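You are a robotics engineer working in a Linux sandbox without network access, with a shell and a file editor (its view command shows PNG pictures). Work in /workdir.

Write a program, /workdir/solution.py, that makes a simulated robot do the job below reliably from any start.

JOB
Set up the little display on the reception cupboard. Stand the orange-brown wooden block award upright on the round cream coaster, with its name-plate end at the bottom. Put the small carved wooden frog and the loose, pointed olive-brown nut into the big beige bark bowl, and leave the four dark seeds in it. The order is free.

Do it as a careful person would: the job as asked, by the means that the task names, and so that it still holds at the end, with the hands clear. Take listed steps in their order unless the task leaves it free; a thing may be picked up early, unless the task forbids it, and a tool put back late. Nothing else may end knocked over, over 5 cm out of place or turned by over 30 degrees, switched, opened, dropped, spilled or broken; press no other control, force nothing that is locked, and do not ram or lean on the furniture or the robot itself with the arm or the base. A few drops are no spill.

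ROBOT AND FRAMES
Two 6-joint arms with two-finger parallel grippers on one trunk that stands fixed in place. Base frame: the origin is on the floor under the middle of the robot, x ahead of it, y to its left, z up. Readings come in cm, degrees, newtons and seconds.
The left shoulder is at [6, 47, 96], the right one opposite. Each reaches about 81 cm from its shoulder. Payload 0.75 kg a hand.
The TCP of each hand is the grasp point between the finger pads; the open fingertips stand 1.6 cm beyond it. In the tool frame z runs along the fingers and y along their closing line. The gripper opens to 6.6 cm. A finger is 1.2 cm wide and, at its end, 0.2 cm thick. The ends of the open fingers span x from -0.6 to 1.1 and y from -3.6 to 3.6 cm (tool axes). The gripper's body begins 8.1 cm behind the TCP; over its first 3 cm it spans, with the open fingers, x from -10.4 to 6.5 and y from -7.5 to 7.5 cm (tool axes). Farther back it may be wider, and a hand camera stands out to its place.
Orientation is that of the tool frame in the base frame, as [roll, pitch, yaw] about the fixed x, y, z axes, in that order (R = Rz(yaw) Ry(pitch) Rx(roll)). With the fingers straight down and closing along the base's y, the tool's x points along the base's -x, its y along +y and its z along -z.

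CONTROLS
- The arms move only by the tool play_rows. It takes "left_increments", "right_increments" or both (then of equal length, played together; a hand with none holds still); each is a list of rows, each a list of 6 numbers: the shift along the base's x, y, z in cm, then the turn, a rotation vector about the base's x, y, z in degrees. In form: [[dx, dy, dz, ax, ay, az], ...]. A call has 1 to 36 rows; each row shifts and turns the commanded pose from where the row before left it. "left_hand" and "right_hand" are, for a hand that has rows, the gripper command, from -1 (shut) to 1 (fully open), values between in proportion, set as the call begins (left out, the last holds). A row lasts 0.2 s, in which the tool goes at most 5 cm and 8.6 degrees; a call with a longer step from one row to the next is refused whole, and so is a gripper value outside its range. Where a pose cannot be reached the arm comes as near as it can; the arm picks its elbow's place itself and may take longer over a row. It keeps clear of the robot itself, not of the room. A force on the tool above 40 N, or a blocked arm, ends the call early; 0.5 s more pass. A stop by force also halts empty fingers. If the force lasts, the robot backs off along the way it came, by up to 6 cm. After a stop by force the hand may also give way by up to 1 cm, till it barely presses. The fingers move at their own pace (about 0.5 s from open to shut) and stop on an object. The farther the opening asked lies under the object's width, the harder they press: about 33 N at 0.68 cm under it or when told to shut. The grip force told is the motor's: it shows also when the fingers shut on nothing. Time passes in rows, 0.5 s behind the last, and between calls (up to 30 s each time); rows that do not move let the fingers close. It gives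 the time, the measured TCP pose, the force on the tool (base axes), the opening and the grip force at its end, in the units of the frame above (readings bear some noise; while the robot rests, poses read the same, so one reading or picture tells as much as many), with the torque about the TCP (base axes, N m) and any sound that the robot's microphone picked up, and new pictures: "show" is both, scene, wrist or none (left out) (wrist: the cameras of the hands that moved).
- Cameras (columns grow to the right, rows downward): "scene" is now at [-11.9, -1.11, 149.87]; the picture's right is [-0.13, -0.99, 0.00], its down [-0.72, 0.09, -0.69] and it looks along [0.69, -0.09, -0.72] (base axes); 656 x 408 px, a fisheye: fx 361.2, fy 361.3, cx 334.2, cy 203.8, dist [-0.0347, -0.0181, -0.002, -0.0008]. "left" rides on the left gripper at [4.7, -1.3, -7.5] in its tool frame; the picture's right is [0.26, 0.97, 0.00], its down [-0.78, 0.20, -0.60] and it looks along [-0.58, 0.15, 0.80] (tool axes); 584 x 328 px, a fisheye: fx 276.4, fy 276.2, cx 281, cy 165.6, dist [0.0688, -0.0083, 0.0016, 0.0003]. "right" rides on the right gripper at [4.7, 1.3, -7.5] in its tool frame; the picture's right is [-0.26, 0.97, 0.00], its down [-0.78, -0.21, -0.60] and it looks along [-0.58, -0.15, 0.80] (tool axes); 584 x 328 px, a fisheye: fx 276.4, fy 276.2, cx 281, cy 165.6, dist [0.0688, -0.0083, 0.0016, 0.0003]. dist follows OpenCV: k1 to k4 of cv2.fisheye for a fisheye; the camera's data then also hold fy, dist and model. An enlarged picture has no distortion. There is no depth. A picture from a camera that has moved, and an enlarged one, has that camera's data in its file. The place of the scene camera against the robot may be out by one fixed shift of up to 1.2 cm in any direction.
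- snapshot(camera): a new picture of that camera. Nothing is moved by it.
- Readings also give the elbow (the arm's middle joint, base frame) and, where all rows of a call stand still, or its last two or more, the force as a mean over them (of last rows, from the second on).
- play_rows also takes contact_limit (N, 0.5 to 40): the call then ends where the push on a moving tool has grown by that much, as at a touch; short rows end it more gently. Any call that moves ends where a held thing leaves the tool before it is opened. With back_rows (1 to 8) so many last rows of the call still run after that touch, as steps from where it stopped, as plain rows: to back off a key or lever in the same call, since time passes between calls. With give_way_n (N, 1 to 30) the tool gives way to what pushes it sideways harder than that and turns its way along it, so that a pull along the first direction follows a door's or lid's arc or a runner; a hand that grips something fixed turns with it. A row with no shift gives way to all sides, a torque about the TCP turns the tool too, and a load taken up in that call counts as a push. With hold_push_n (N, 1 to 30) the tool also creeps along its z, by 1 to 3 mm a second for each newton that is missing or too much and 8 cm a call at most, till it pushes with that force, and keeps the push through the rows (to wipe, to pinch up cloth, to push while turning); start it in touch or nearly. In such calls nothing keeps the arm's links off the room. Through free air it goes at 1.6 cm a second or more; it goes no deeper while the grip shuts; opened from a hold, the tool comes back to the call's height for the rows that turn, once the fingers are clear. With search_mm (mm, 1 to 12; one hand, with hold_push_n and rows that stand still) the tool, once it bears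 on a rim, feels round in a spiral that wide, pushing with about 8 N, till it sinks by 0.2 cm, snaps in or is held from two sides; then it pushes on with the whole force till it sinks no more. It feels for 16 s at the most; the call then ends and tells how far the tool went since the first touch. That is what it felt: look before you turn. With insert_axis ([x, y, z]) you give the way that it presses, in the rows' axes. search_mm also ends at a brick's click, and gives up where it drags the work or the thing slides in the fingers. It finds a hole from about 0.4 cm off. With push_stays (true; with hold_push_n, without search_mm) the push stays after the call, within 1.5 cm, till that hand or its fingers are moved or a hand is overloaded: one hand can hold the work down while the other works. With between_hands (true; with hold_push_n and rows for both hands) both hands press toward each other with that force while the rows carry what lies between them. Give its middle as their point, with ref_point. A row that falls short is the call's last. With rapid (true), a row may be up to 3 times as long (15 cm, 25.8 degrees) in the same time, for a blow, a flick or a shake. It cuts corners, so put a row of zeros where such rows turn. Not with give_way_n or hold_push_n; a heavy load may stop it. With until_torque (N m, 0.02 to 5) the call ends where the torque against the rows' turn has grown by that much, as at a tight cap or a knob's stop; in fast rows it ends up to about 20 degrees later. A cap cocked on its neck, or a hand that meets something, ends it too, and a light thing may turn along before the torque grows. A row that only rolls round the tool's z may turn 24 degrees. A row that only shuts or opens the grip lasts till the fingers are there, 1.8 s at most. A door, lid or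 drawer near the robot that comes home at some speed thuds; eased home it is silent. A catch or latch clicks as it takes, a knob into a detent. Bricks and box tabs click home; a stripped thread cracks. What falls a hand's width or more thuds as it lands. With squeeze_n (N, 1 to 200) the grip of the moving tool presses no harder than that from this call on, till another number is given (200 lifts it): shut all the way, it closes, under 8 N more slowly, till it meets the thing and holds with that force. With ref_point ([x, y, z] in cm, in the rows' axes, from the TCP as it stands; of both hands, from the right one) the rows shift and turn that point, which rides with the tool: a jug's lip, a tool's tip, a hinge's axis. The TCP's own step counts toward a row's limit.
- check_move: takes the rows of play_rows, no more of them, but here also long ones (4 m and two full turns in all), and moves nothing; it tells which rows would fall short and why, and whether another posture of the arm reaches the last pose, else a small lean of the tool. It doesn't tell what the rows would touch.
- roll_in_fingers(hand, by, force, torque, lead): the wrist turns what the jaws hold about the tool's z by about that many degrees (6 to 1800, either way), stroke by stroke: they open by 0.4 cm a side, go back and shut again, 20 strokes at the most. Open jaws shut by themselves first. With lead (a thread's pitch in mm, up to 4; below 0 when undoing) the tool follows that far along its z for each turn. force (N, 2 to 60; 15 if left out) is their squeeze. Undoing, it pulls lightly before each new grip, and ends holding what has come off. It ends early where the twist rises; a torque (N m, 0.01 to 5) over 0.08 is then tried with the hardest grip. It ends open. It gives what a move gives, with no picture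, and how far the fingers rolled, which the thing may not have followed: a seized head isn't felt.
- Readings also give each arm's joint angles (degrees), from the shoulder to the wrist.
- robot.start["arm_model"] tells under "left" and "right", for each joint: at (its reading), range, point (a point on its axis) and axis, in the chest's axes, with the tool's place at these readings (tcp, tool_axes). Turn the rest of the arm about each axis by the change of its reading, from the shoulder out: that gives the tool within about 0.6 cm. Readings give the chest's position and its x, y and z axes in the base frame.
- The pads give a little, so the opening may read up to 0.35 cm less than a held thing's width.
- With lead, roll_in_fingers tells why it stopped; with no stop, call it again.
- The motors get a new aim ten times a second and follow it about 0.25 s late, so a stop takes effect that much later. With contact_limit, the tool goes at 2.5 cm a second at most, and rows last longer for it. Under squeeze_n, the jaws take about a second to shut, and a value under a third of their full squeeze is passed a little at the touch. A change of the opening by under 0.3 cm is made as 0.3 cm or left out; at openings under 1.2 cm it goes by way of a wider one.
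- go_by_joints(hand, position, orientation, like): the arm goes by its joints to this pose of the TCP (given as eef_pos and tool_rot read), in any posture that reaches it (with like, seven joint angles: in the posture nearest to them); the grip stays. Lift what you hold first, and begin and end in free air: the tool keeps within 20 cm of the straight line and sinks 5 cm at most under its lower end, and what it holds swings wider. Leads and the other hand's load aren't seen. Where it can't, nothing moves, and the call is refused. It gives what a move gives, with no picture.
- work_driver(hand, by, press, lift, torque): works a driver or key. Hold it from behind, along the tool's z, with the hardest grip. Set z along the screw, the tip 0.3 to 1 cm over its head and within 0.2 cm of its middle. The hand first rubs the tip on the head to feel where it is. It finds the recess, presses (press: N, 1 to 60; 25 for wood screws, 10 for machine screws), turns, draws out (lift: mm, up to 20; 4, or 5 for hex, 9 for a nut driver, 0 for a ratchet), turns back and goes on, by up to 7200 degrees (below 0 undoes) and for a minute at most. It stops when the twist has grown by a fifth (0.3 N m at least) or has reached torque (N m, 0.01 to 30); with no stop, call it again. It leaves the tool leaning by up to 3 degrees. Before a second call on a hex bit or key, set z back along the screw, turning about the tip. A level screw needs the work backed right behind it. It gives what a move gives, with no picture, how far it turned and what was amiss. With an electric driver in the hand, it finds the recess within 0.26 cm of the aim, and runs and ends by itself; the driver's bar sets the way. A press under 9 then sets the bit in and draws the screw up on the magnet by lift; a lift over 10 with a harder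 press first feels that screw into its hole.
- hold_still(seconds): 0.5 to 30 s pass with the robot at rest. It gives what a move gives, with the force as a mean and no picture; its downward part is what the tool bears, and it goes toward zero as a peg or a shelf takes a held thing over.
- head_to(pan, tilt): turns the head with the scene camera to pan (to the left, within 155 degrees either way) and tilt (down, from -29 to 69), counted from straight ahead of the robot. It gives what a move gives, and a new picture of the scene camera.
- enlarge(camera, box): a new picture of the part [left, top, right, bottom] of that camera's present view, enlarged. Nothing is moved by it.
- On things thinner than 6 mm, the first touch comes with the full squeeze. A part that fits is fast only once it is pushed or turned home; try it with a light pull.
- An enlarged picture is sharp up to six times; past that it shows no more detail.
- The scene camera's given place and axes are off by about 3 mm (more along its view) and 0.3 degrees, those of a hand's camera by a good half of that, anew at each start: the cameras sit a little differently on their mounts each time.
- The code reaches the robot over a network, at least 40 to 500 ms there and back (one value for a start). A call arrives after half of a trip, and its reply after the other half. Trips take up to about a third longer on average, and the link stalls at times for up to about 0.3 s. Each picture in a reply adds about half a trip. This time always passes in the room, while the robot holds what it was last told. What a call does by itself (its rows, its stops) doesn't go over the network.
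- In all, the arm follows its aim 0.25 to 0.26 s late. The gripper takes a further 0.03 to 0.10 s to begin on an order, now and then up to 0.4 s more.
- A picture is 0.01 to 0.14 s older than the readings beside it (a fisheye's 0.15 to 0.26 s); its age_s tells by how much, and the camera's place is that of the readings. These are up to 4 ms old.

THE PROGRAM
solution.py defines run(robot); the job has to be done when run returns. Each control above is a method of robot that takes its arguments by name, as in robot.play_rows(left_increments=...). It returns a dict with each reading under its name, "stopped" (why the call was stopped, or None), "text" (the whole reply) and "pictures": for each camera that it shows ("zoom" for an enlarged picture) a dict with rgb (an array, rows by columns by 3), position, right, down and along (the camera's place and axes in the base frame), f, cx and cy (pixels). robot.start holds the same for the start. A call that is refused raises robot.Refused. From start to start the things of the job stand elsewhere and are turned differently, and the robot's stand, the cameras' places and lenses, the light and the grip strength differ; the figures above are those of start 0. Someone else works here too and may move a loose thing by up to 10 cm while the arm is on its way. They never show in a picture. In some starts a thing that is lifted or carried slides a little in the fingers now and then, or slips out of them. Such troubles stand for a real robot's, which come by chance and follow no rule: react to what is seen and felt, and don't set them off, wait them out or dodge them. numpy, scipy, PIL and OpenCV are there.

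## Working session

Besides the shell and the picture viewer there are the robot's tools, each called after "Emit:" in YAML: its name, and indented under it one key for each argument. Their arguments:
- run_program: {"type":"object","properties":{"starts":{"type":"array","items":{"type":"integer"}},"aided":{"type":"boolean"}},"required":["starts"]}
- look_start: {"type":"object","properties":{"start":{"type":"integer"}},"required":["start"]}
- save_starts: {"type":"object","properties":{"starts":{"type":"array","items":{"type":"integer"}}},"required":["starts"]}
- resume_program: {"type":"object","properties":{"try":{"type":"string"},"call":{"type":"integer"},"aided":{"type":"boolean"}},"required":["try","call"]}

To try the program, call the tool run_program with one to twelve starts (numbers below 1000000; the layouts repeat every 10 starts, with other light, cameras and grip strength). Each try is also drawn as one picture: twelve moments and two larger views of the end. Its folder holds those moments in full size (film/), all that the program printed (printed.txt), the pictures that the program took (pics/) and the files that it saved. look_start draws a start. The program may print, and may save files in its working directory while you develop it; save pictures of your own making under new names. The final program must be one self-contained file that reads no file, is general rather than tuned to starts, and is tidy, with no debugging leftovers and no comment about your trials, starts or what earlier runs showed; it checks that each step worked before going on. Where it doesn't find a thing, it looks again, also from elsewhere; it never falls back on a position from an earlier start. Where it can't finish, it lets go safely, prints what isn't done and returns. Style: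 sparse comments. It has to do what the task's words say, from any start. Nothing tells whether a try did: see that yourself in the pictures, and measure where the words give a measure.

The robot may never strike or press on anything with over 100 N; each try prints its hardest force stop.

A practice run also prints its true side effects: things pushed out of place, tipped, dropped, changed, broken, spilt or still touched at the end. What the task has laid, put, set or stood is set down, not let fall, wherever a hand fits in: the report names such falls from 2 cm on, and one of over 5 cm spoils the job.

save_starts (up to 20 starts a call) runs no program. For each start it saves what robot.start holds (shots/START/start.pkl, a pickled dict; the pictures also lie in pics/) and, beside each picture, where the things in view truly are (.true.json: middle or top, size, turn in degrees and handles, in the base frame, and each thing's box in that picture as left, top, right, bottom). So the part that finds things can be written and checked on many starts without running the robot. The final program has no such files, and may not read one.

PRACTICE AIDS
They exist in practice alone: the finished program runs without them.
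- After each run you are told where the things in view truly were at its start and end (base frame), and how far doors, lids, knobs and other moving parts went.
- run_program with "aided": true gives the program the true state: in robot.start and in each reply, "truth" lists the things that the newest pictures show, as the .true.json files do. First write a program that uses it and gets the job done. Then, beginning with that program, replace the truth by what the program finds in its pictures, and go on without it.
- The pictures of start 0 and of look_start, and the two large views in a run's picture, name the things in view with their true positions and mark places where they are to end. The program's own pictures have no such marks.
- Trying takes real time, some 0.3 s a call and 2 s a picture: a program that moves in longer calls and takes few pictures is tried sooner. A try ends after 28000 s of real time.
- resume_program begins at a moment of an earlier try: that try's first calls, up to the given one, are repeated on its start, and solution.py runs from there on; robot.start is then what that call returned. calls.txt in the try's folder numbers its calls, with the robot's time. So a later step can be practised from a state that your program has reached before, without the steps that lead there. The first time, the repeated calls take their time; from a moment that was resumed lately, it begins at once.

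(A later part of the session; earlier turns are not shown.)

```bash
cd /workdir; ls runs | tail -20; wc -l src/*.py; cat show.sh; ./show.sh runs/019_start47 | tail -120
```

```text
018_start0
018_start23
018_start30
018_start31
018_start33
018_start37
018_start38
018_start7
019_start40
019_start41
019_start42
019_start43
019_start44
019_start45
019_start46
019_start47
019_start48
019_start49
019_start52
019_start57
   46 src/00_head.py
  190 src/10_shapes.py
  206 src/20_vision.py
  167 src/30_find.py
  180 src/40_arm.py
  262 src/50_plan.py
  456 src/60_job.py
 1507 total
#!/bin/bash
# show.sh dir [exclude regex]
sed 's/  */ /g; s/\[ /[/g; s/\([ [-]\)0\./\1./g' $1/out.txt | grep -Ev "^ *[0-9]* (${2:-look|follow|settle|confirm|load})" | cut -c1-${3:-210}
 5 SURVEY t=8 cupboard [35.5 -. 70. ] y6 s0.93 | bowl [54.3 -17.3 73.9] y-0 s0.87 | award [45. 6. 76.2] y67 s0.83 | coaster [40.4 13.8 70.2] y0 s0.97 | frog [42.3 -33.2 72.5] y35 s0.63 | nut [56.5 6.8 71.2] y-9
 5 PLAN left award coaster c0.2 g0.1 lean8 tilt0 o6.6 [40.4 13.8 76.7]
 16 shut 3.97 hand moved [-. -. -.]
 35 lower [. -.1 -.8] calls 3 base z 70.59
 43 SURVEY t=72 seeds 4 [('b', .88), ('a', .83), ('c', .54), ('f', .64), ('n', .87), ('n', .41)]
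 43 PLAN right frog bowl c1.6 g0.0 lean0 tilt0 o5.1 [54.3 -23.8 73.7]
 56 shut 2.3 hand moved [. . .]
 68 SLID frog d [.2 . -.8] [.1 -1.2 .3] w 2.3 at [54.4 -24.1 83.1] sc0.54 true [53.7, -24.7, 81.6] 2
 79 the right hand ended 1.1 cm off its aim
 81 SLID frog d [1. -. -.5] [-.2 -3.1 -.1] w 2.3 at [45.7 -18.6 79.5] sc0.60 true [45.6, -18.8, 77.9] 19
 93 lower [.1 . -.2] calls 2 base z 72.43
101 SURVEY t=199 seeds 4 [('b', .49), ('a', .83), ('c', .52), ('n', .85), ('n', .46)]
101 SHOVE nut [56.5 6.8 71.2] y-98 s0.70 from [56.4 10.9 72.6] to [55.3 4.5 72.6] z [.5 -.1 -.8]
103 SHOVE nut [56.6 6.8 71.2] y-96 s0.79 from [56.4 10.9 72.6] to [55.3 4.5 72.6] z [.5 -.1 -.8]
104 shut .0 hand moved [.1 -.2 . ]
114 SURVEY t=230 nut [55.4 1.5 71.2] y-108 s0.92 seeds 4 [('b', .48), ('a', .82), ('c', .5)]
114 PLAN left nut right c11.1 g10.6 lean-24 tilt11 o4.9 [42.1 -4.8 71.2]
125 shut 2.59 hand moved [. -.1 . ]
142 STOP 289.4 stopped in row 5 (left hand): the held thing left the tool; the commanded pose is now the 
142 the nut slipped out of the fingers
147 SURVEY t=299 nut [43.3 -7.5 71.2] y2 s0.52 seeds 4 [('b', .49), ('a', .83), ('c', .51)]
147 PLAN right nut bowl c3.5 g3.3 lean-16 tilt-6 o6.0 [54.3 -24.3 72.4]
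150 the nut is not where it was seen
153 SURVEY t=322 nut [43.3 -7.5 71.2] y1 s0.50 seeds 4 [('b', .5), ('a', .83), ('c', .53)]
153 PLAN right nut bowl c3.3 g3.1 lean-16 tilt-6 o6.0 [54.3 -24.3 72.4]
156 the nut is not where it was seen
159 SURVEY t=343 nut [43.3 -7.5 71.2] y-0 s0.53 seeds 4 [('b', .48), ('a', .83), ('c', .55)]
159 PLAN right nut bowl c3.3 g3.1 lean-16 tilt-6 o6.0 [54.3 -24.3 72.4]
162 the nut is not where it was seen
165 SURVEY t=364 nut [43. -7.5 71.2] y3 s0.53 seeds 4 [('b', .49), ('a', .83), ('c', .55)]
165 PLAN right nut bowl c2.9 g2.5 lean-16 tilt0 o6.0 [53.4 -24.7 72.4]
168 the nut is not where it was seen
171 SURVEY t=384 nut [43.3 -7.5 71.2] y0 s0.52 seeds 4 [('b', .49), ('a', .83), ('c', .54)]
171 PLAN right nut bowl c3.2 g3.0 lean-16 tilt-6 o6.0 [54.3 -24.3 72.4]
174 the nut is not where it was seen
177 SURVEY t=405 nut [43.3 -7.5 71.2] y1 s0.50 seeds 4 [('b', .49), ('a', .83), ('c', .54)]
177 PLAN right nut bowl c3.3 g3.1 lean-16 tilt-6 o6.0 [54.3 -24.3 72.4]
180 the nut is not where it was seen
183 SURVEY t=424 nut [43.3 -7.5 71.2] y1 s0.53 seeds 4 [('b', .49), ('a', .83), ('c', .53)]
183 PLAN right nut bowl c3.4 g3.2 lean-16 tilt-6 o6.0 [54.3 -24.3 72.4]
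186 the nut is not where it was seen
187 not done: nut
187 END clock 447 cpu 154
```

```bash
cd /workdir; cat src/60_job.py
```

```text
# ---------------------------------------------------------------- the job

PARKED = {'left': np.array([28.0, 48, 108]), 'right': np.array([28.0, -52, 108])}
NAMES = ('bowl', 'award', 'coaster', 'frog', 'nut')
GOALS = ('bowl', 'coaster')
LIFT = {'award': 2.0, 'frog': 2.6, 'nut': 2.4}
# A load that has slid this far out of the fingers is set down and taken anew.
SLIDE = {'award': 2.8, 'frog': 1.5, 'nut': 1.2}
Plan = collections.namedtuple('Plan', 'cost arm name goal grasp spot')


class Job:
    def __init__(self, robot):
        self.robot = robot
        self.arms = [Arm(robot, side) for side in PARKED]
        self.world = {}
        self.head, self.clutter = None, None
        self.tries, self.moves = collections.Counter(), collections.Counter()
        self.handled, self.unsettled = set(), set()

    def others(self, *names):
        return [t for name, t in self.world.items() if name not in names]

    # ------------------------------------------------------------ state

    def in_bowl(self, thing):
        return 'bowl' in self.world and norm((thing.pos - self.world['bowl'].pos)[:2]) < 11.5

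    def is_done(self, name):
        thing = self.world.get(name)
        if thing is None or name in self.unsettled:
            return False
        if name != 'award':
            return self.in_bowl(thing)
        coaster = self.world.get('coaster')
        return bool(coaster) and thing.rot[2, 2] > 0.97 and norm((thing.pos - coaster.pos)[:2]) < 1.3

    def undone(self):
        return [name for name in ('award', 'nut', 'frog') if not self.is_done(name)]

    # ------------------------------------------------------------ looking

    def head_views(self):
        if self.head is None:
            self.head = View(self.robot.head_to(pan=0, tilt=52)['pictures']['scene'])
        views = []
        for y in (22, -22):
            u, v = self.head.project(np.array([50, y, TOP + 2]))
            box = [int(u - 100), int(v - 100), int(u + 100), int(v + 100)]
            views.append(View(self.robot.enlarge(camera='scene', box=box)['pictures']['zoom']))
        if 'cupboard' not in self.world:
            cupboard = find_cupboard(views)
            if cupboard.score < 0.5:
                self.head = None
                raise Trouble('the cupboard was not made out')
            self.world['cupboard'] = cupboard
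        for view in views:
            take_colours(view, self.world)
        return views

    def track(self, view, name, radius=1.5, yaws=(0,), extra=()):
        """The thing's best fit near its last pose; None if that place is out of sight."""
        thing, others = self.world[name], [*self.others(name), *extra]
        if rate(view, thing, others)[1] < 0.4:
            return None
        places = thing.pos + grid(*[span(-radius, radius, 0.5)] * 2, [-rest_height(thing.kind, thing.rot)])
        fit = find(view, thing.kind, places, [turn(0, 0, a) @ thing.rot for a in yaws], others, 0.5)
        return fit or Thing(thing.kind, thing.pos, thing.rot)

    def find_anywhere(self, views, name):
        fit = find_on_top(views, name, self.world, name in self.handled)
        if name in self.handled - {'award'} and 'bowl' in self.world:
            inside = best_of(views, name, bowl_floor(self.world['bowl'], 0.6),
                             rotations(name, [np.eye(3), *FALLEN[name]]), self.others(name))
            if inside and inside.score > max(fit.score if fit else 0, 0.58):
                return inside
        return fit

    def update(self, name, fit):
        """Enters a thing in the map; a poor sighting of a goal does not displace a clear one close by."""
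        known = self.world.get(name)
        if known and name in GOALS:
            shift = fit.pos - known.pos
            if norm(shift) < (0.8 if fit.score > 0.8 * known.score else 2.0):
                return
            if name == 'bowl':
                self.world.update({k: t.at(t.pos + shift) for k, t in self.world.items() if self.in_bowl(t)})
        self.world[name] = fit

    def refresh(self, views, name):
        known = self.world.get(name)
        if known:
            fits = list(filter(None, (self.track(view, name, 0.5) for view in views)))
            fit = max(fits, key=lambda t: t.score, default=None)
            if fit is None or fit.score > GOOD[name]:
                if fit and norm(fit.pos - known.pos) > 0.6:
                    self.update(name, fit)
                return
        fit = self.find_anywhere(views, name)
        if fit:
            self.update(name, fit)
        elif known and name not in GOALS:
            del self.world[name]

    def survey(self):
        """Brings the map up to date from the head camera, with the arms out of the way."""
        for arm in self.arms:
            self.park(arm)
        views = self.head_views()
        self.clutter = find_clutter(views, self.world['cupboard'])
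        for name in NAMES:
            if name == 'award' or not (name in ('frog', 'nut') and self.is_done(name)):
                self.refresh(views, name)
            if name == 'bowl' and name in self.world:
                find_seeds(views, self.world)
        self.scout()

    def scout(self):
        """Looks with the hand cameras for what the head camera does not show."""
        cupboard, award, bowl = (self.world.get(name) for name in ('cupboard', 'award', 'bowl'))
        points = [t.pos + way * unit((t.pos - self.head.pos) * [1, 1, 0]) for t, way in ((award, 9), (bowl, -3)) if t]
        points += list(grid([15], [12, -12, 30, -34], [0]) @ cupboard.rot.T + cupboard.pos)
        for point in points:
            missing = [name for name in NAMES if name not in self.world]
            if not missing:
                return
            point = np.r_[point[:2], TOP + 2]
            arm = self.arms[int(point[1] < -3)]
            try:
                self.travel(arm, *vantage(arm, point, 19, DOWN, self.others()))
            except Trouble:
                continue
            view = self.look(arm)
            for name in missing:
                self.refresh([view], name)
            self.park(arm)

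    def look(self, arm):
        view = arm.picture()
        if arm.load:
            self.check_load(arm, view)
            view.blind |= widened(silhouette(view, arm.held.skin), 10)
        arm.locate(view, self.others())
        take_colours(view, self.world)
        return view

    def check_load(self, arm, view):
        """Measures how the load sits in the fingers; tells how far it has slid."""
        held, axes, before = arm.held, np.kron(np.eye(2), arm.rot), arm.load
        if held.kind == 'award':
            line = placed(grid([0], [arm.sign * 2.1], span(-4.5, 1.5, 0.1)), arm.pos, arm.rot)
            sunk = 0.1 * (held.distance(line) < 0.3).sum() - 0.8 - covered_length(view, line)
            if sunk > 0.8:
                held = held.at(held.pos - UP * sunk)
        free, play = (8 if held.kind == 'nut' else 1), (0.2 if held.kind == 'frog' else 0.6)
        doubt = axes @ spreads(0.3, 0.08, 0.3, free, 4, free) @ axes.T + spreads(0, 0, play, 0, 0, 0)
        best, score = held, max(backing(view, [held], slack=3), 0.3)
        for sunk in span(0, 2.7, 0.9) if held.kind == 'frog' else [0]:
            guess = held.at(held.pos - UP * sunk)
            fit = register(view, [guess], arm.pos, doubt, 3)
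            if fit.score - 0.08 * (sunk > 0) > score:
                best, score = guess.nudged(fit.motion, arm.pos), fit.score - 0.08 * (sunk > 0)
        arm.load = best.seen_from(arm.pos, arm.rot)
        return norm(arm.load.pos - before.pos)

    def confirm(self, view, name, radius, yaws):
        fit = self.track(view, name, radius, yaws)
        if fit and fit.score > 0.3:
            self.world[name] = fit
        elif not self.is_done(name):
            del self.world[name]
            raise Trouble(f'the {name} is not where it was seen')

    def get_bearings(self, arm):
        """Finds out where the hand truly is, from well above the things on its side."""
        mine = sorted(self.others('cupboard'), key=lambda t: norm(t.pos - arm.shoulder))[:3]
        point = np.r_[np.mean([t.pos[:2] for t in mine], 0), TOP + 2]
        for distance, yaw in ((21, 0), (18, 50), (21, -50)):
            if not arm.located:
                self.travel(arm, *vantage(arm, point, distance, turn(0, 0, yaw) @ DOWN, self.others()))
                self.look(arm)
        if not arm.located:
            raise Trouble(f'the {arm.side} hand camera does not show the things as mapped')

    # ------------------------------------------------------------ moving

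    def way(self, arm, pos, rot):
        way = route(arm, (arm.pos, arm.rot), (pos, rot), arm.load, arm.width, self.others())
        if way is None:
            raise Trouble(f'the {arm.side} hand finds no clear way')
        return way

    def travel(self, arm, pos, rot):
        arm.follow(*self.way(arm, pos, rot), FAST)

    def lift(self, arm):
        for _ in range(3):
            missing = TOP + LIFT[arm.load.kind] - arm.held.skin[:, 2].min()
            if missing > 0.4:
                arm.rise(missing)

    def carry(self, arm, pos, rot):
        """Goes in short stages and looks at the load after each; tells whether it got there without sliding."""
        path, rots = self.way(arm, pos, rot)
        length = norm(np.diff(path, axis=0)).sum()
        stages = int(min(1 + length / (4 if arm.load.kind == 'award' else 7), len(path)))
        for stage in zip(np.array_split(path, stages), np.array_split(rots, stages)):
            arm.follow(*stage, CARRY)
            if self.check_load(arm, arm.picture()) > 0.7:
                return False
        return True

    def park(self, arm):
        if norm(arm.pos - PARKED[arm.side]) < 4:
            return
        if 'cupboard' in self.world:
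            self.travel(arm, PARKED[arm.side], DOWN)
        else:
            arm.line(PARKED[arm.side], DOWN, FAST)

    def spots(self, arm, thing, goal):
        """Where the thing may go: on the coaster, in the bowl, or on the top if the goal is an arm to fetch it."""
        things = self.others(thing.kind)
        if goal == 'coaster':
            return Spots(thing, self.world['coaster'].pos[None] + UP * 0.25, 10, things, 1.5)
        if goal == 'bowl':
            bowl = self.world['bowl']
            places = np.vstack([ring(r, Bowl.floor - Bowl.half[2], 48)[0] for r in span(6, 9, 0.5)]) + bowl.pos
            return Spots(thing, places[norm(places - arm.shoulder) < norm(bowl.pos - arm.shoulder) + 8], 12,
                         things, 2 * Bowl.half[2] - Bowl.floor + 1.8)
        places, later = top_points(self.world['cupboard'], 2.5, 6, 20), things
        barred = np.maximum(norm(places - arm.shoulder), norm(places - goal.shoulder)) > 75
        if 'coaster' in self.world:
            coaster = self.world['coaster']
            barred |= norm(places - coaster.pos) < 10
            if thing.kind != 'award' and 'award' in self.world:
                lane = np.linspace(coaster.pos, self.world['award'].pos, 12)
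                barred |= norm((places[:, None] - lane)[..., :2]).min(1) < 7.5
                later = self.others(thing.kind, 'award') + [Thing('award', coaster.pos + UP * 6.5, turn(0, 0, yaw))
                                                            for yaw in (0, 90)]
        nearest = np.lexsort([norm(places - thing.pos), barred])[:np.clip((~barred).sum(), 1, 80)]
        spots = Spots(thing, places[nearest], 20, things, 1.5)
        spots.cost += 2.0 * (norm(spots.pos[:, None] - self.clutter).min(1, initial=99) < 5)
        spots.cost += fetch_cost(goal, spots, later) + 0.02 * norm(spots.pos - thing.pos)
        return spots

    def plan(self, arm, name, goal):
        thing, things = self.world[name], self.others(name)
        options = grasps(arm, thing, things)
        if not options:
            return None
        spots, best = self.spots(arm, thing, goal), None
        for grasp in options:
            if best and grasp.cost > best.cost:
                break
            load = gripped(thing, grasp.pos, grasp.rot)
            i, cost = setting(arm, load, grasp.rot, spots, things)
            cost += grasp.cost + 0.25 * (angle_between(grasp.rot, arm.rot) / 90) ** 2
            if i is None or (best and cost > best.cost):
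                continue
            pos, rot = spots.hand(i, load)
            if route(arm, (grasp.pos + UP * LIFT[name], grasp.rot), (pos + UP * spots.rise, rot), load, 3, things):
                best = Plan(cost, arm, name, goal, grasp, spots.at(i))
        return best

    def best_plan(self, name):
        goal = 'coaster' if name == 'award' else 'bowl'
        if name not in self.world or goal not in self.world or (name == 'award' and self.world[name].rot[2, 2] < 0.9):
            return None
        near, far = sorted(self.arms, key=lambda arm: norm(arm.shoulder - self.world[goal].pos))
        best, lowest = None, np.inf
        again = self.moves[name]
        for arm, to, extra in ((near, goal, 0), (far, near, 2.5 + again), (near, near, 2.5 + 3 * again),
                               (far, far, 4.5 + 5 * again)):
            plan = self.plan(arm, name, to) if extra < lowest else None
            if plan and plan.cost + extra < lowest:
                best, lowest = plan, plan.cost + extra
        return best

    def next_plan(self):
        """The award goes first, unless it would then stand in the way of the nut."""
        names = sorted(self.undone(), key=lambda name: self.tries[name] // 4)
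        if names[:2] == ['award', 'nut'] and 'nut' in self.world:
            plan, nut, left = self.best_plan('award'), self.world['nut'], self.arms[0]
            if plan:
                now, later = (min((g.cost for g in grasps(left, nut, self.others('nut', 'award') + [award])),
                                  default=LIMIT) for award in (self.world['award'], plan.spot))
                if later < now + 0.7:
                    return plan
            names = ['nut', 'award', *names[2:]]
        return next(filter(None, map(self.best_plan, names)), None)

    def engage(self, arm, name):
        """From here on the thing may be moved, so that it has to be found anew unless it is set down."""
        arm.engaged = True
        del self.world[name]
        self.handled.add(name)
        self.unsettled.add(name)

    def pick(self, plan):
        arm, name = plan.arm, plan.name
        arm.grip(OPEN)
        self.get_bearings(arm)
        self.travel(arm, *vantage(arm, plan.grasp.pos, 13, plan.grasp.rot, self.others()))
        self.confirm(self.look(arm), name, 2.0, span(-20, 20, 10) if name == 'award' else span(0, 345, 15))
        plan = self.plan(arm, name, plan.goal)
        if plan is None:
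            raise Trouble(f'the {name} cannot be taken where it is')
        seen = self.world[name]
        self.travel(arm, plan.grasp.pos + plan.grasp.rot @ [1.0, 0, -6], plan.grasp.rot)
        self.confirm(self.look(arm), name, 1.5, span(-20, 20, 10))
        thing = self.world[name]
        if norm(thing.pos - seen.pos) > 1.5 or angle_between(thing.rot, seen.rot) > 25:
            raise Trouble(f'the {name} has moved')
        change = thing.rot @ seen.rot.T
        pos, rot = thing.pos + change @ (plan.grasp.pos - seen.pos), change @ plan.grasp.rot
        if plan.grasp.opening < OPEN:
            arm.grip(plan.grasp.opening)
        self.engage(arm, name)
        clear = 2.2 - ((thing.skin - pos) @ rot[:, 2]).min()
        arm.reach(pos - min(clear, 4.8) * rot[:, 2], rot, 0.25)
        arm.reach(pos - 0.8 * rot[:, 2], rot, 0.2)
        arm.reach(pos, rot, 0.25, 1)
        arm.grip(0)
        if abs(arm.width - plan.grasp.width) > 1.0:
            raise Trouble(f'the fingers closed to {arm.width:.1f} cm, not on the {name}')
        arm.load = gripped(thing, arm.pos, arm.rot)
        arm.held_width, arm.held_depth, arm.goal = arm.width, arm.load.pos[2], plan.goal
        self.lift(arm)
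        self.check_load(arm, arm.picture())

    def push_free(self):
        """Pushes the frog or the nut away from what leaves the fingers no room."""
        hemmed = [t for t in self.others() if t.kind in ('frog', 'nut') and not self.in_bowl(t)]
        if not hemmed or 'bowl' not in self.world:
            raise Trouble('nothing that is left can be found and reached')
        thing = hemmed[self.moves['push'] % len(hemmed)]
        self.moves['push'] += 1
        arm, name = min(self.arms, key=lambda arm: norm(arm.shoulder - thing.pos)), thing.kind
        rot = shove(arm, thing, self.others(name))[2]
        self.get_bearings(arm)
        self.travel(arm, *vantage(arm, thing.pos, 13, rot, self.others()))
        self.confirm(self.look(arm), name, 2.0, span(-20, 20, 10))
        start, end, rot = shove(arm, self.world[name], self.others(name))
        arm.grip(0)
        self.travel(arm, start - 5 * rot[:, 2], rot)
        self.engage(arm, name)
        arm.reach(start, rot, 0.3)
        arm.line(end, rot, SLOW)
        arm.line(end + 0.15 * (start - end), rot, SLOW)
        self.let_go(arm)
        arm.grip(OPEN)

    def check_goal(self, arm, goal):
        """Looks whether the goal has been moved, and how the load and the hand stand to it."""
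        if goal in GOALS:
            fit = find_on_top(self.head_views(), goal, {**self.world, 'load': arm.held})
            if fit:
                self.update(goal, fit)
        view = self.look(arm)
        for name in [name for name, t in self.world.items() if t.kind == 'seed']:
            fit = self.track(view, name, 0.5)
            if fit and fit.score > GOOD['seed']:
                self.world[name] = fit

    def put(self, arm, goal):
        """Carries the load to the goal and sets it down there."""
        name, arrived = arm.load.kind, False
        for _ in range(8):
            self.lift(arm)
            if arm.load.pos[2] - arm.held_depth > SLIDE[name] and not arrived and not self.in_bowl(arm.held):
                goal = arm
            spots = self.spots(arm, arm.held, goal)
            if arrived:
                spots.cost += 0.3 * norm((spots.pos - arm.held.pos)[:, :2])
            i, _ = setting(arm, arm.load, arm.rot, spots, self.others())
            if i is None:
                raise Trouble(f'there is no room for the {name}')
            pos, rot = spots.hand(i, arm.load)
            above = pos + UP * spots.rise
            if arrived and norm((above - arm.pos)[:2]) < 2 and angle_between(rot, arm.rot) < 15:
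                break
            arrived = self.carry(arm, above, rot)
            if arrived:
                self.check_goal(arm, goal)
        else:
            raise Trouble(f'the {name} does not come to its place')
        arm.reach(above, rot, 0.3)
        arm.reach(pos + UP * 0.8, rot, 0.2, 2)
        arm.lower(3.0)
        self.world[name] = spots.at(i)
        self.unsettled.discard(name)
        self.let_go(arm)
        self.travel(arm, *vantage(arm, spots.pos[i] + UP * (4 if name == 'award' else 0), 12, arm.rot, self.others()))
        arm.grip(OPEN)
        self.confirm(self.look(arm), name, 2.0, span(-30, 30, 10))

    def let_go(self, arm):
        arm.load = None
        arm.grip(min(arm.width + 1.2, OPEN))
        arm.rise(6)
        arm.engaged = False

    def free(self, arm):
        """After trouble: sets down what the hand still holds, as well as it can, and takes the hand off."""
        for goal in (arm.goal, arm):
            try:
                if arm.load:
                    self.put(arm, goal)
            except Trouble as trouble:
                print(trouble)
        if arm.load:
            arm.lower(15)
        if arm.engaged:
            self.let_go(arm)

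    def step(self):
        """Moves one thing; tells whether there was anything left to do."""
        for arm in self.arms:
            self.free(arm)
        self.survey()
        if not self.undone():
            return False
        plan = self.next_plan()
        if plan is None:
            self.push_free()
        else:
            self.tries[plan.name] += 1
            self.pick(plan)
            self.put(plan.arm, plan.goal)
            self.moves[plan.name] += 1
        return True

    def run(self):
        troubles = collections.Counter()
        for _ in range(24):
            try:
                if not self.step():
                    return
            except (Trouble, self.robot.Refused) as trouble:
                print(trouble)
                troubles[str(trouble)] += 1
                if troubles[str(trouble)] > 6:
                    break
        for arm in self.arms:
            try:
                self.free(arm)
                self.park(arm)
            except (Trouble, self.robot.Refused) as trouble:
                print(trouble)
        if self.undone():
            print('not done:', ', '.join(self.undone()))


def run(robot):
    Job(robot).run()
```

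```bash
cd /workdir; cat src/00_head.py src/10_shapes.py src/20_vision.py
```

```text
"""Sets up the display on the reception cupboard: award on the coaster, frog and nut in the bowl.

Things are found by fitting their outlines to the head camera's pictures. Near a thing, the hand
camera is fitted to that map, which gives the hand's true pose. Lengths are in cm, angles in degrees.
"""
import collections
import itertools

import cv2
import numpy as np
from scipy.spatial.transform import Rotation

TOP = 70.0
UP = np.array([0.0, 0.0, 1.0])
DOWN = np.diag([-1.0, 1.0, -1.0])


def turn(*vector):
    vector = vector[0] if len(vector) == 1 else vector
    return Rotation.from_rotvec(vector, degrees=True).as_matrix()


def rotvec(rot):
    return Rotation.from_matrix(rot).as_rotvec(degrees=True)


def norm(v):
    return np.linalg.norm(v, axis=-1)


def unit(v):
    return v / (norm(v)[..., None] + 1e-9)


def grid(*axes):
    return np.stack(np.meshgrid(*axes, indexing='ij'), -1).reshape(-1, len(axes)).astype(float)


def spreads(*values):
    return np.diag(np.square(values) + 1e-8)


def span(low, high, step):
    return np.arange(low, high + step / 2, step)


# ---------------------------------------------------------------- shapes
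# outline(eye) gives points, tangents and weights of the edges seen from the eye; distance(points)
# is the signed distance to the surface. Both are in the shape's own frame.

def box_distance(points, half):
    q = np.abs(points) - half
    return norm(np.maximum(q, 0)) + np.minimum(q.max(-1), 0)


def ring(radius, z, count, weight=1.0):
    a = np.arange(count) * 2 * np.pi / count
    c, s = np.cos(a), np.sin(a)
    return (np.stack([radius * c, radius * s, z + 0 * a], 1), np.stack([-s, c, 0 * a], 1),
            np.full(count, weight))


def joined(parts):
    return tuple(np.concatenate(column) for column in zip(*parts))


class Prism:
    """A bevelled board: a clockwise x-z profile, drawn out along y."""

    def __init__(self, profile, thickness, bevel, spacing):
        profile = np.array(profile, float)
        self.half = np.array([np.ptp(profile[:, 0]), thickness, np.ptp(profile[:, 1])]) / 2
        self.bevel = bevel
        corners = np.insert(profile, 1, 0, axis=1)
        normals = np.cross(unit(np.roll(corners, -1, 0) - corners), [0, 1, 0])
        before = np.roll(normals, 1, 0)
        corners = corners - bevel * (normals + before) / (1 + (normals * before).sum(1))[:, None]
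        side = np.array([0, 1.0, 0])
        depth = side * (thickness / 2 - bevel)
        edges = []
        for a, b, n, m in zip(corners, np.roll(corners, -1, 0), normals, before):
            edges += [(a + depth, b + depth, n, side), (a - depth, b - depth, n, -side)]
            if np.cross(m, n)[1] > 0:
                edges.append((a - depth, a + depth, n, m))
        rows = []
        for a, b, n, m in edges:
            count = max(1, round(norm(b - a) / spacing))
            rows += [(a + (b - a) * (i + 0.5) / count, unit(b - a), n, m) for i in range(count)]
        self.points, self.tangents, self.first, self.second = map(np.array, zip(*rows))
        self.core = np.vstack([0.6 * corners, [0, 0, 0]])
        faces = [self.core + s * side * thickness / 2 for s in (1, -1)]
        self.skin = np.vstack([self.points + bevel * unit(self.first + self.second), *faces])

    def outline(self, eye):
        look = unit(eye - self.points)
        one, two = (look * self.first).sum(1) > 0, (look * self.second).sum(1) > 0
        rim, seen = one != two, one | two
        mean = unit(self.first + self.second)
        across = unit(np.cross(self.tangents, look))
        across *= np.sign((across * mean).sum(1))[:, None]
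        points = self.points + self.bevel * np.where(rim[:, None], across, mean)
        return points[seen], self.tangents[seen], np.where(rim, 1.0, 0.45)[seen]

    def distance(self, points):
        return box_distance(points, self.half)


class Lump:
    """A union of ellipsoids, each given by its centre and half axes, longest along x."""

    def __init__(self, half, lobes, count):
        self.half, self.lobes, self.count = np.array(half), np.array(lobes, float), count
        self.core = np.vstack([c + s * 0.4 * np.diag(h) for c, h in self.lobes[:1] for s in (1, -1)])
        self.skin = np.vstack([ring(r, z, 12)[0] for r, z in ((1, 0.3), (0.5, 1), (0.5, -1))]) * self.half

    def outline(self, eye):
        parts = []
        for i, (centre, half) in enumerate(self.lobes):
            toward = (eye - centre) / half
            far = max(norm(toward), 1.1)
            u = unit(np.cross(toward, [0.31, 0.52, 0.01]))
            frame = np.stack([u, np.cross(unit(toward), u), unit(toward)]) * half
            points, tangents, weights = ring(np.sqrt(1 - far ** -2), 1 / far, self.count - i * self.count // 4)
            points, keep = points @ frame + centre, weights > 0
            for c, h in np.delete(self.lobes, i, 0):
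                keep &= norm(np.cross((points - c) / h, unit((eye - points) / h))) > 1
            parts.append((points[keep], unit(tangents @ frame)[keep], weights[keep]))
        return joined(parts)

    def distance(self, points):
        girth = self.half[1]
        return norm(np.maximum(np.abs(points) - [self.half[0] - girth, 0, 0], 0)) - girth


class Disc:
    half = np.array([4.0, 4.0, 0.25])
    core = ring(3.0, 0.25, 8)[0]

    def outline(self, eye):
        return ring(3.97, 0.2, 40)

    def distance(self, points):
        flat = np.stack([norm(points[..., :2]), points[..., 2]], -1)
        return box_distance(flat, self.half[1:])


class Bowl:
    half = np.array([13.1, 13.1, 3.9])
    core = ring(11.8, 3.7, 24)[0]
    wall = ((12.35, 3.85), (13.0, -0.7))
    floor = 1.2

    def outline(self, eye):
        parts = [ring(11.45, 3.9, 48, 0.7)]
        for radius, z in self.wall:
            points, tangents, weights = ring(radius, z, 48, 0.5)
            keep = weights > 0
            for other, height in self.wall:
                crossing = points + (eye - points) * (height - z) / (eye[2] - z)
                keep &= norm(crossing[:, :2]) > other - 0.01
            parts.append((points[keep], tangents[keep], weights[keep]))
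        return joined(parts)

    def distance(self, points):
        out, z = norm(points[..., :2]) - 12.2, points[..., 2]
        taper = (out > 0) * 0.15 * np.clip(z + 0.7, 0, 4.6)
        wall = box_distance(np.stack([out + taper, z], -1), np.array([0.25, 3.2])) - 0.75
        return np.minimum(wall, box_distance(np.stack([out + 1.0, z + 2.7], -1), np.array([1.0, 1.0])))


class Cupboard:
    """Origin on the top's front edge, x toward the screen that hangs over the top."""
    half = np.zeros(3)
    screen, sill = 27.3, 10.0
    lines = ((0, 0, 1.0), (screen, sill, 1.0), (screen, sill + 4.3, 0.7))

    def outline(self, eye):
        y = span(-36, 36, 2.0)
        return joined([(np.stack([x + 0 * y, y, z + 0 * y], 1), np.tile([0, 1.0, 0], (len(y), 1)),
                        weight + 0 * y) for x, z, weight in self.lines])

    def distance(self, points):
        gap = np.stack([self.screen - points[..., 0], self.sill - points[..., 2]], -1)
        return norm(np.maximum(gap, 0)) + np.minimum(gap.max(-1), 0)


SHAPES = {
    'award': Prism([(-3.7, -6.25), (-3.7, 6.25), (3.7, 6.25), (3.7, -6.25)], 3.95, 0.4, 1.0),
    'frog': Prism([(-3.8, -2.5), (-2.75, 0.3), (0.5, 1.5), (1.45, 2.5), (2.65, 2.3), (3.8, 0.95),
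                   (2.2, -0.6), (3.15, -2.5)], 2.45, 0.2, 0.6),
    'nut': Lump((2.55, 1.4, 1.2), [((0.05, -0.08, 0.55), (2.5, 1.3, 0.38)),
                                   ((-0.2, 0.14, -0.1), (2.1, 1.27, 1.2)),
                                   ((1.1, 0.5, -0.7), (0.85, 0.6, 0.7))], 44),
    'seed': Lump((1.9, 1.9, 1.3), [((0, 0, 0), (1.8, 1.8, 1.3))], 16),
    'coaster': Disc(),
    'bowl': Bowl(),
    'cupboard': Cupboard(),
}


class Thing:
    def __init__(self, kind, pos, rot=np.eye(3), score=0.0):
        self.kind, self.shape = kind, SHAPES[kind]
        self.pos, self.rot, self.score = np.array(pos, float), rot, score

    def at(self, pos, rot=None):
        return Thing(self.kind, pos, self.rot if rot is None else rot, self.score)

    def moved(self, rot, shift, pivot=0):
        return self.at(rot @ (self.pos - pivot) + pivot + shift, rot @ self.rot)

    def nudged(self, motion, pivot):
        return self.moved(turn(motion[3:]), motion[:3], pivot)

    def seen_from(self, pos, rot):
        return self.at((self.pos - pos) @ rot, rot.T @ self.rot)

    def local(self, points):
        return (points - self.pos) @ self.rot

    def outline(self, eye):
        points, tangents, weights = self.shape.outline(self.local(eye))
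        return points @ self.rot.T + self.pos, tangents @ self.rot.T, weights

    def distance(self, points):
        return self.shape.distance(self.local(points))

    @property
    def skin(self):
        return self.shape.skin @ self.rot.T + self.pos

    @property
    def yaw(self):
        return np.degrees(np.arctan2(self.rot[1, 0], self.rot[0, 0]))


# ---------------------------------------------------------------- pictures

class View:
    """One picture with its camera; `blind` marks the pixels that the robot itself covers."""
    BINS = 12

    def __init__(self, picture):
        self.pos = np.array(picture['position'], float)
        axes = np.stack([picture[k] for k in ('right', 'down', 'along')], 1)
        self.rot = Rotation.from_matrix(axes).as_matrix()
        self.focal = np.array([picture['f'], picture.get('fy', picture['f'])])
        self.centre = np.array([picture['cx'], picture['cy']])
        self.dist = picture.get('dist')
        self.rgb = picture['rgb']
        self.size = np.array(self.rgb.shape[1::-1])
        self.blind = np.zeros(self.rgb.shape[:2], bool)
        self.log = np.log(cv2.GaussianBlur(self.rgb.astype(np.float32), (0, 0), 1.0) + 12)
        self.responses = {}

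    def carry(self, pos, rot, new_pos, new_rot):
        change = new_rot @ rot.T
        self.pos, self.rot = new_pos + change @ (self.pos - pos), change @ self.rot

    def project(self, points):
        c = (points - self.pos) @ self.rot
        if self.dist is None:
            return c[..., :2] / np.maximum(c[..., 2:], 1e-3) * self.focal + self.centre
        r = np.hypot(c[..., 0], c[..., 1]) + 1e-9
        angle = np.minimum(np.arctan2(r, c[..., 2]), 1.6)
        bent = angle * np.polyval([*self.dist[::-1], 1], angle * angle)
        return c[..., :2] * (bent / r)[..., None] * self.focal + self.centre

    def pixels(self, uv):
        """Rows, columns, and whether the picture shows the room there."""
        u, v = np.rint(uv[..., 0]).astype(np.int32), np.rint(uv[..., 1]).astype(np.int32)
        column, row = np.clip(u, 2, self.size[0] - 3), np.clip(v, 2, self.size[1] - 3)
        return row, column, (u == column) & (v == row) & ~self.blind[row, column]

    def normals(self, points, tangents):
        along = unit(self.project(points + 0.05 * tangents) - self.project(points))
        return np.stack([-along[..., 1], along[..., 0]], -1)

    def scale(self, point):
        return self.focal[0] / norm(point - self.pos)

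    def edge_maps(self, image, blur, least):
        sharp = cv2.GaussianBlur(image, (0, 0), blur) - 0.8 * cv2.GaussianBlur(image, (0, 0), 5 * blur)
        gx, gy = (np.atleast_3d(cv2.Sobel(sharp, -1, *d, scale=1 / 8)) for d in ((1, 0), (0, 1)))
        xx, yy, xy = (cv2.GaussianBlur(g.sum(2), (0, 0), 1.2) for g in (gx * gx, gy * gy, gx * gy))
        power = np.hypot(xx - yy, 2 * xy)
        strength = np.where(self.blind, 0, power / (power + max(9 * np.median(power), least)))
        doubled = np.arctan2(2 * xy, xx - yy)
        return np.array([strength * np.maximum(np.cos(doubled - 2 * np.pi * i / self.BINS), 0) ** 3
                         for i in range(self.BINS)], np.float32)

    def response(self, slack):
        """Per edge direction: how much of a sharp edge lies within `slack` pixels, from 0 to 1."""
        slack = int(np.clip(round(slack), 1, 9))
        if 0 not in self.responses:
            self.responses[0] = np.maximum(self.edge_maps(self.log, 0.8, 6e-5),
                                           self.edge_maps(self.log[..., 0] - self.log[..., 1], 2.0, 3e-6))
        if slack not in self.responses:
            disc = cv2.getStructuringElement(cv2.MORPH_ELLIPSE, (2 * slack + 1,) * 2)
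            self.responses[slack] = np.stack([cv2.blur(cv2.dilate(r, disc), (slack | 1,) * 2)
                                              for r in self.responses[0]])
        return self.responses[slack]

    def support(self, points, normals, weights, slack):
        """Mean edge response under each set of points, and the share of them that is in sight."""
        row, column, seen = self.pixels(self.project(points))
        bins = np.rint(np.arctan2(normals[..., 1], normals[..., 0]) / np.pi * self.BINS).astype(int)
        weight = seen * weights
        total = (self.response(slack)[bins % self.BINS, row, column] * weight).sum(-1)
        return total / (weight.sum(-1) + 1e-6), weight.sum(-1) / (weights.sum() + 1e-6)

    def nearest_edges(self, uv, normals, reach):
        """Offset along each normal to the likeliest edge, and how clear that edge is."""
        steps = np.arange(-reach - 1, reach + 2)
        sideways = np.stack([normals[:, 1], -normals[:, 0]], 1)
        profile = 0
        for shift in (-2, 0, 2):
            at = ((uv + shift * sideways)[:, None] + steps[:, None] * normals[:, None]).astype(np.float32)
            profile = profile + cv2.remap(self.log, at[..., 0], at[..., 1], cv2.INTER_LINEAR,
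                                          borderMode=cv2.BORDER_REPLICATE) / 3
        slope = norm(np.gradient(profile, axis=1))
        mid = slope[:, 1:-1]
        clear = mid ** 2 / (mid ** 2 + 0.025 ** 2) * self.pixels(at[:, 1:-1])[2]
        clear *= (mid >= slope[:, :-2]) & (mid >= slope[:, 2:])
        best = np.argmax(clear * np.exp(-(steps[1:-1] / reach) ** 2), 1)
        i = np.arange(len(uv))
        a, b, c = slope[i, best], slope[i, best + 1], slope[i, best + 2]
        return steps[best + 1] + np.clip((a - c) / (2 * (a - 2 * b + c) - 1e-9), -0.5, 0.5), clear[i, best]


def hidden(points, eye, things):
    """Which points have one of the things between them and the eye."""
    rays = points[:, None] + unit(eye - points)[:, None] * span(0.9, 22, 0.7)[:, None]
    blocked = np.zeros(len(points), bool)
    near = span(0.9, 22, 0.7) < norm(eye - points)[:, None]
    for thing in things:
        blocked |= ((thing.distance(rays) < 0) & near).any(1)
    return blocked


def edges_of(view, things, others=()):
    """The outlines of the things, without what the view cannot show of them."""
    parts = []
    for thing in things:
        points, tangents, weights = thing.outline(view.pos)
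        rest = [t for t in (*things, *others) if t is not thing and t.kind not in ('cupboard', 'coaster')]
        keep = ~hidden(points, view.pos, rest)
        parts.append((points[keep], tangents[keep], weights[keep]))
    return joined(parts)


def align(view, things, pivot, doubt, reaches, others=(), motion=np.zeros(6)):
    """Fits one rigid motion of the things (shift, turn about the pivot) to the picture's edges.

    `doubt` is the covariance expected of the motion; returns the motion and the edges' information matrix.
    """
    prior, known = np.linalg.inv(doubt), np.zeros((6, 6))
    for reach in reaches:
        points, tangents, weights = edges_of(view, [t.nudged(motion, pivot) for t in things], others)
        uv = view.project(points)
        seen = view.pixels(uv)[2]
        if seen.sum() < 8:
            break
        points, uv, weights = points[seen], uv[seen], weights[seen]
        normals = view.normals(points, tangents[seen])
        offsets, clear = view.nearest_edges(uv, normals, reach)
        pull = np.stack([((view.project(points + 0.01 * e) - uv) * normals).sum(1) * 100 for e in np.eye(3)], 1)
        jacobian = np.hstack([pull, np.radians(np.cross(points - pivot - motion[:3], pull))])
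        step = np.zeros(6)
        for width in (0.8 * reach, 0.5 * reach, 0.35 * reach):
            w = 0.1 * weights * clear / (1 + ((offsets - jacobian @ step) / max(width, 1)) ** 2) ** 2
            known = jacobian.T @ (w[:, None] * jacobian)
            step = np.linalg.solve(known + prior, jacobian.T @ (w * offsets) - prior @ motion)
        motion = np.r_[motion[:3] + step[:3], rotvec(turn(step[3:]) @ turn(motion[3:]))]
    return motion, known


def backing(view, things, others=(), slack=2):
    points, tangents, weights = edges_of(view, things, others)
    return view.support(points, view.normals(points, tangents), weights, slack)[0]


Fit = collections.namedtuple('Fit', 'score motion known')
DRAWS = np.random.default_rng(0).normal(size=(6, 1500, 6)) * np.linspace(0.5, 1.7, 6)[:, None, None]


def register(view, things, pivot, doubt, slack=2):
    """Searches among the likely motions for the one that lays the things onto the picture."""
    points, tangents, weights = edges_of(view, things)
    seen = np.flatnonzero(view.pixels(view.project(points))[2])
    if len(seen) < 12:
        return Fit(0.0, np.zeros(6), np.zeros((6, 6)))
    seen = seen[::1 + len(seen) // 130]
    normals = view.normals(points[seen], tangents[seen])
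    root, fits = np.linalg.cholesky(doubt), []
    reaches = [round(slack * k) for k in (5, 4, 3, 2.5, 2, 1.5, 1.5)]
    for draws in DRAWS:
        motions = draws @ root.T
        moved = (points[seen] - pivot) @ turn(motions[:, 3:]).swapaxes(1, 2) + pivot + motions[:, None, :3]
        score, share = view.support(moved, normals, weights[seen], 2.5 * slack)
        best = np.argmax(score * np.minimum(share / 0.75, 1) - 0.004 * norm(draws) ** 2)
        motion, known = align(view, things, pivot, doubt, reaches, motion=motions[best])
        score = backing(view, [t.nudged(motion, pivot) for t in things], slack=slack)
        fits.append(Fit(score - 0.005 * norm(np.linalg.solve(root, motion)) ** 2, motion, known))
    return max(fits, key=lambda fit: fit.score)


def refined(view, thing, doubt, reaches, others=()):
    return thing.nudged(align(view, [thing], thing.pos, doubt, reaches, others)[0], thing.pos)


def finger_points(width):
    """Corners of the two fingers, in the tool frame."""
    section = ((1.6, 0.6, 0, 0.2), (-3.5, 2.1, 0.3, 2.5), (-5.2, 2.9, 0.5, 2.8), (-7.0, 2.2, 0.7, 2.8))
    return np.array([[[(sx * x, side * (width / 2 + y), z) for sx, y in
                       ((-1, inner), (1, inner), (1, outer), (-1, outer))]
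                      for z, x, inner, outer in section] for side in (-1, 1)])


def silhouette(view, *hulls):
    mask = np.zeros(view.blind.shape, np.uint8)
    for points in hulls:
        cv2.fillConvexPoly(mask, cv2.convexHull(view.project(points).astype(np.int32)), 1)
    return mask


def finger_mask(view, pos, rot, width):
    return silhouette(view, *(np.vstack([near + (far - near) * share for share in shares]) @ rot.T + pos
                              for finger in finger_points(width) for near, far in itertools.pairwise(finger)
                              for shares in itertools.pairwise(np.linspace(0, 1, 4))))


def widened(mask, by):
    return cv2.dilate(mask, np.ones((2 * by + 1,) * 2, np.uint8)) > 0


def covered_length(view, line):
    """How much of a line on a grey finger is hidden by something orange."""
    row, column, _ = view.pixels(view.project(line))
    return (view.rgb[row, column] @ [1.0, 0, -1] > 32).sum() * norm(line[1] - line[0])
```

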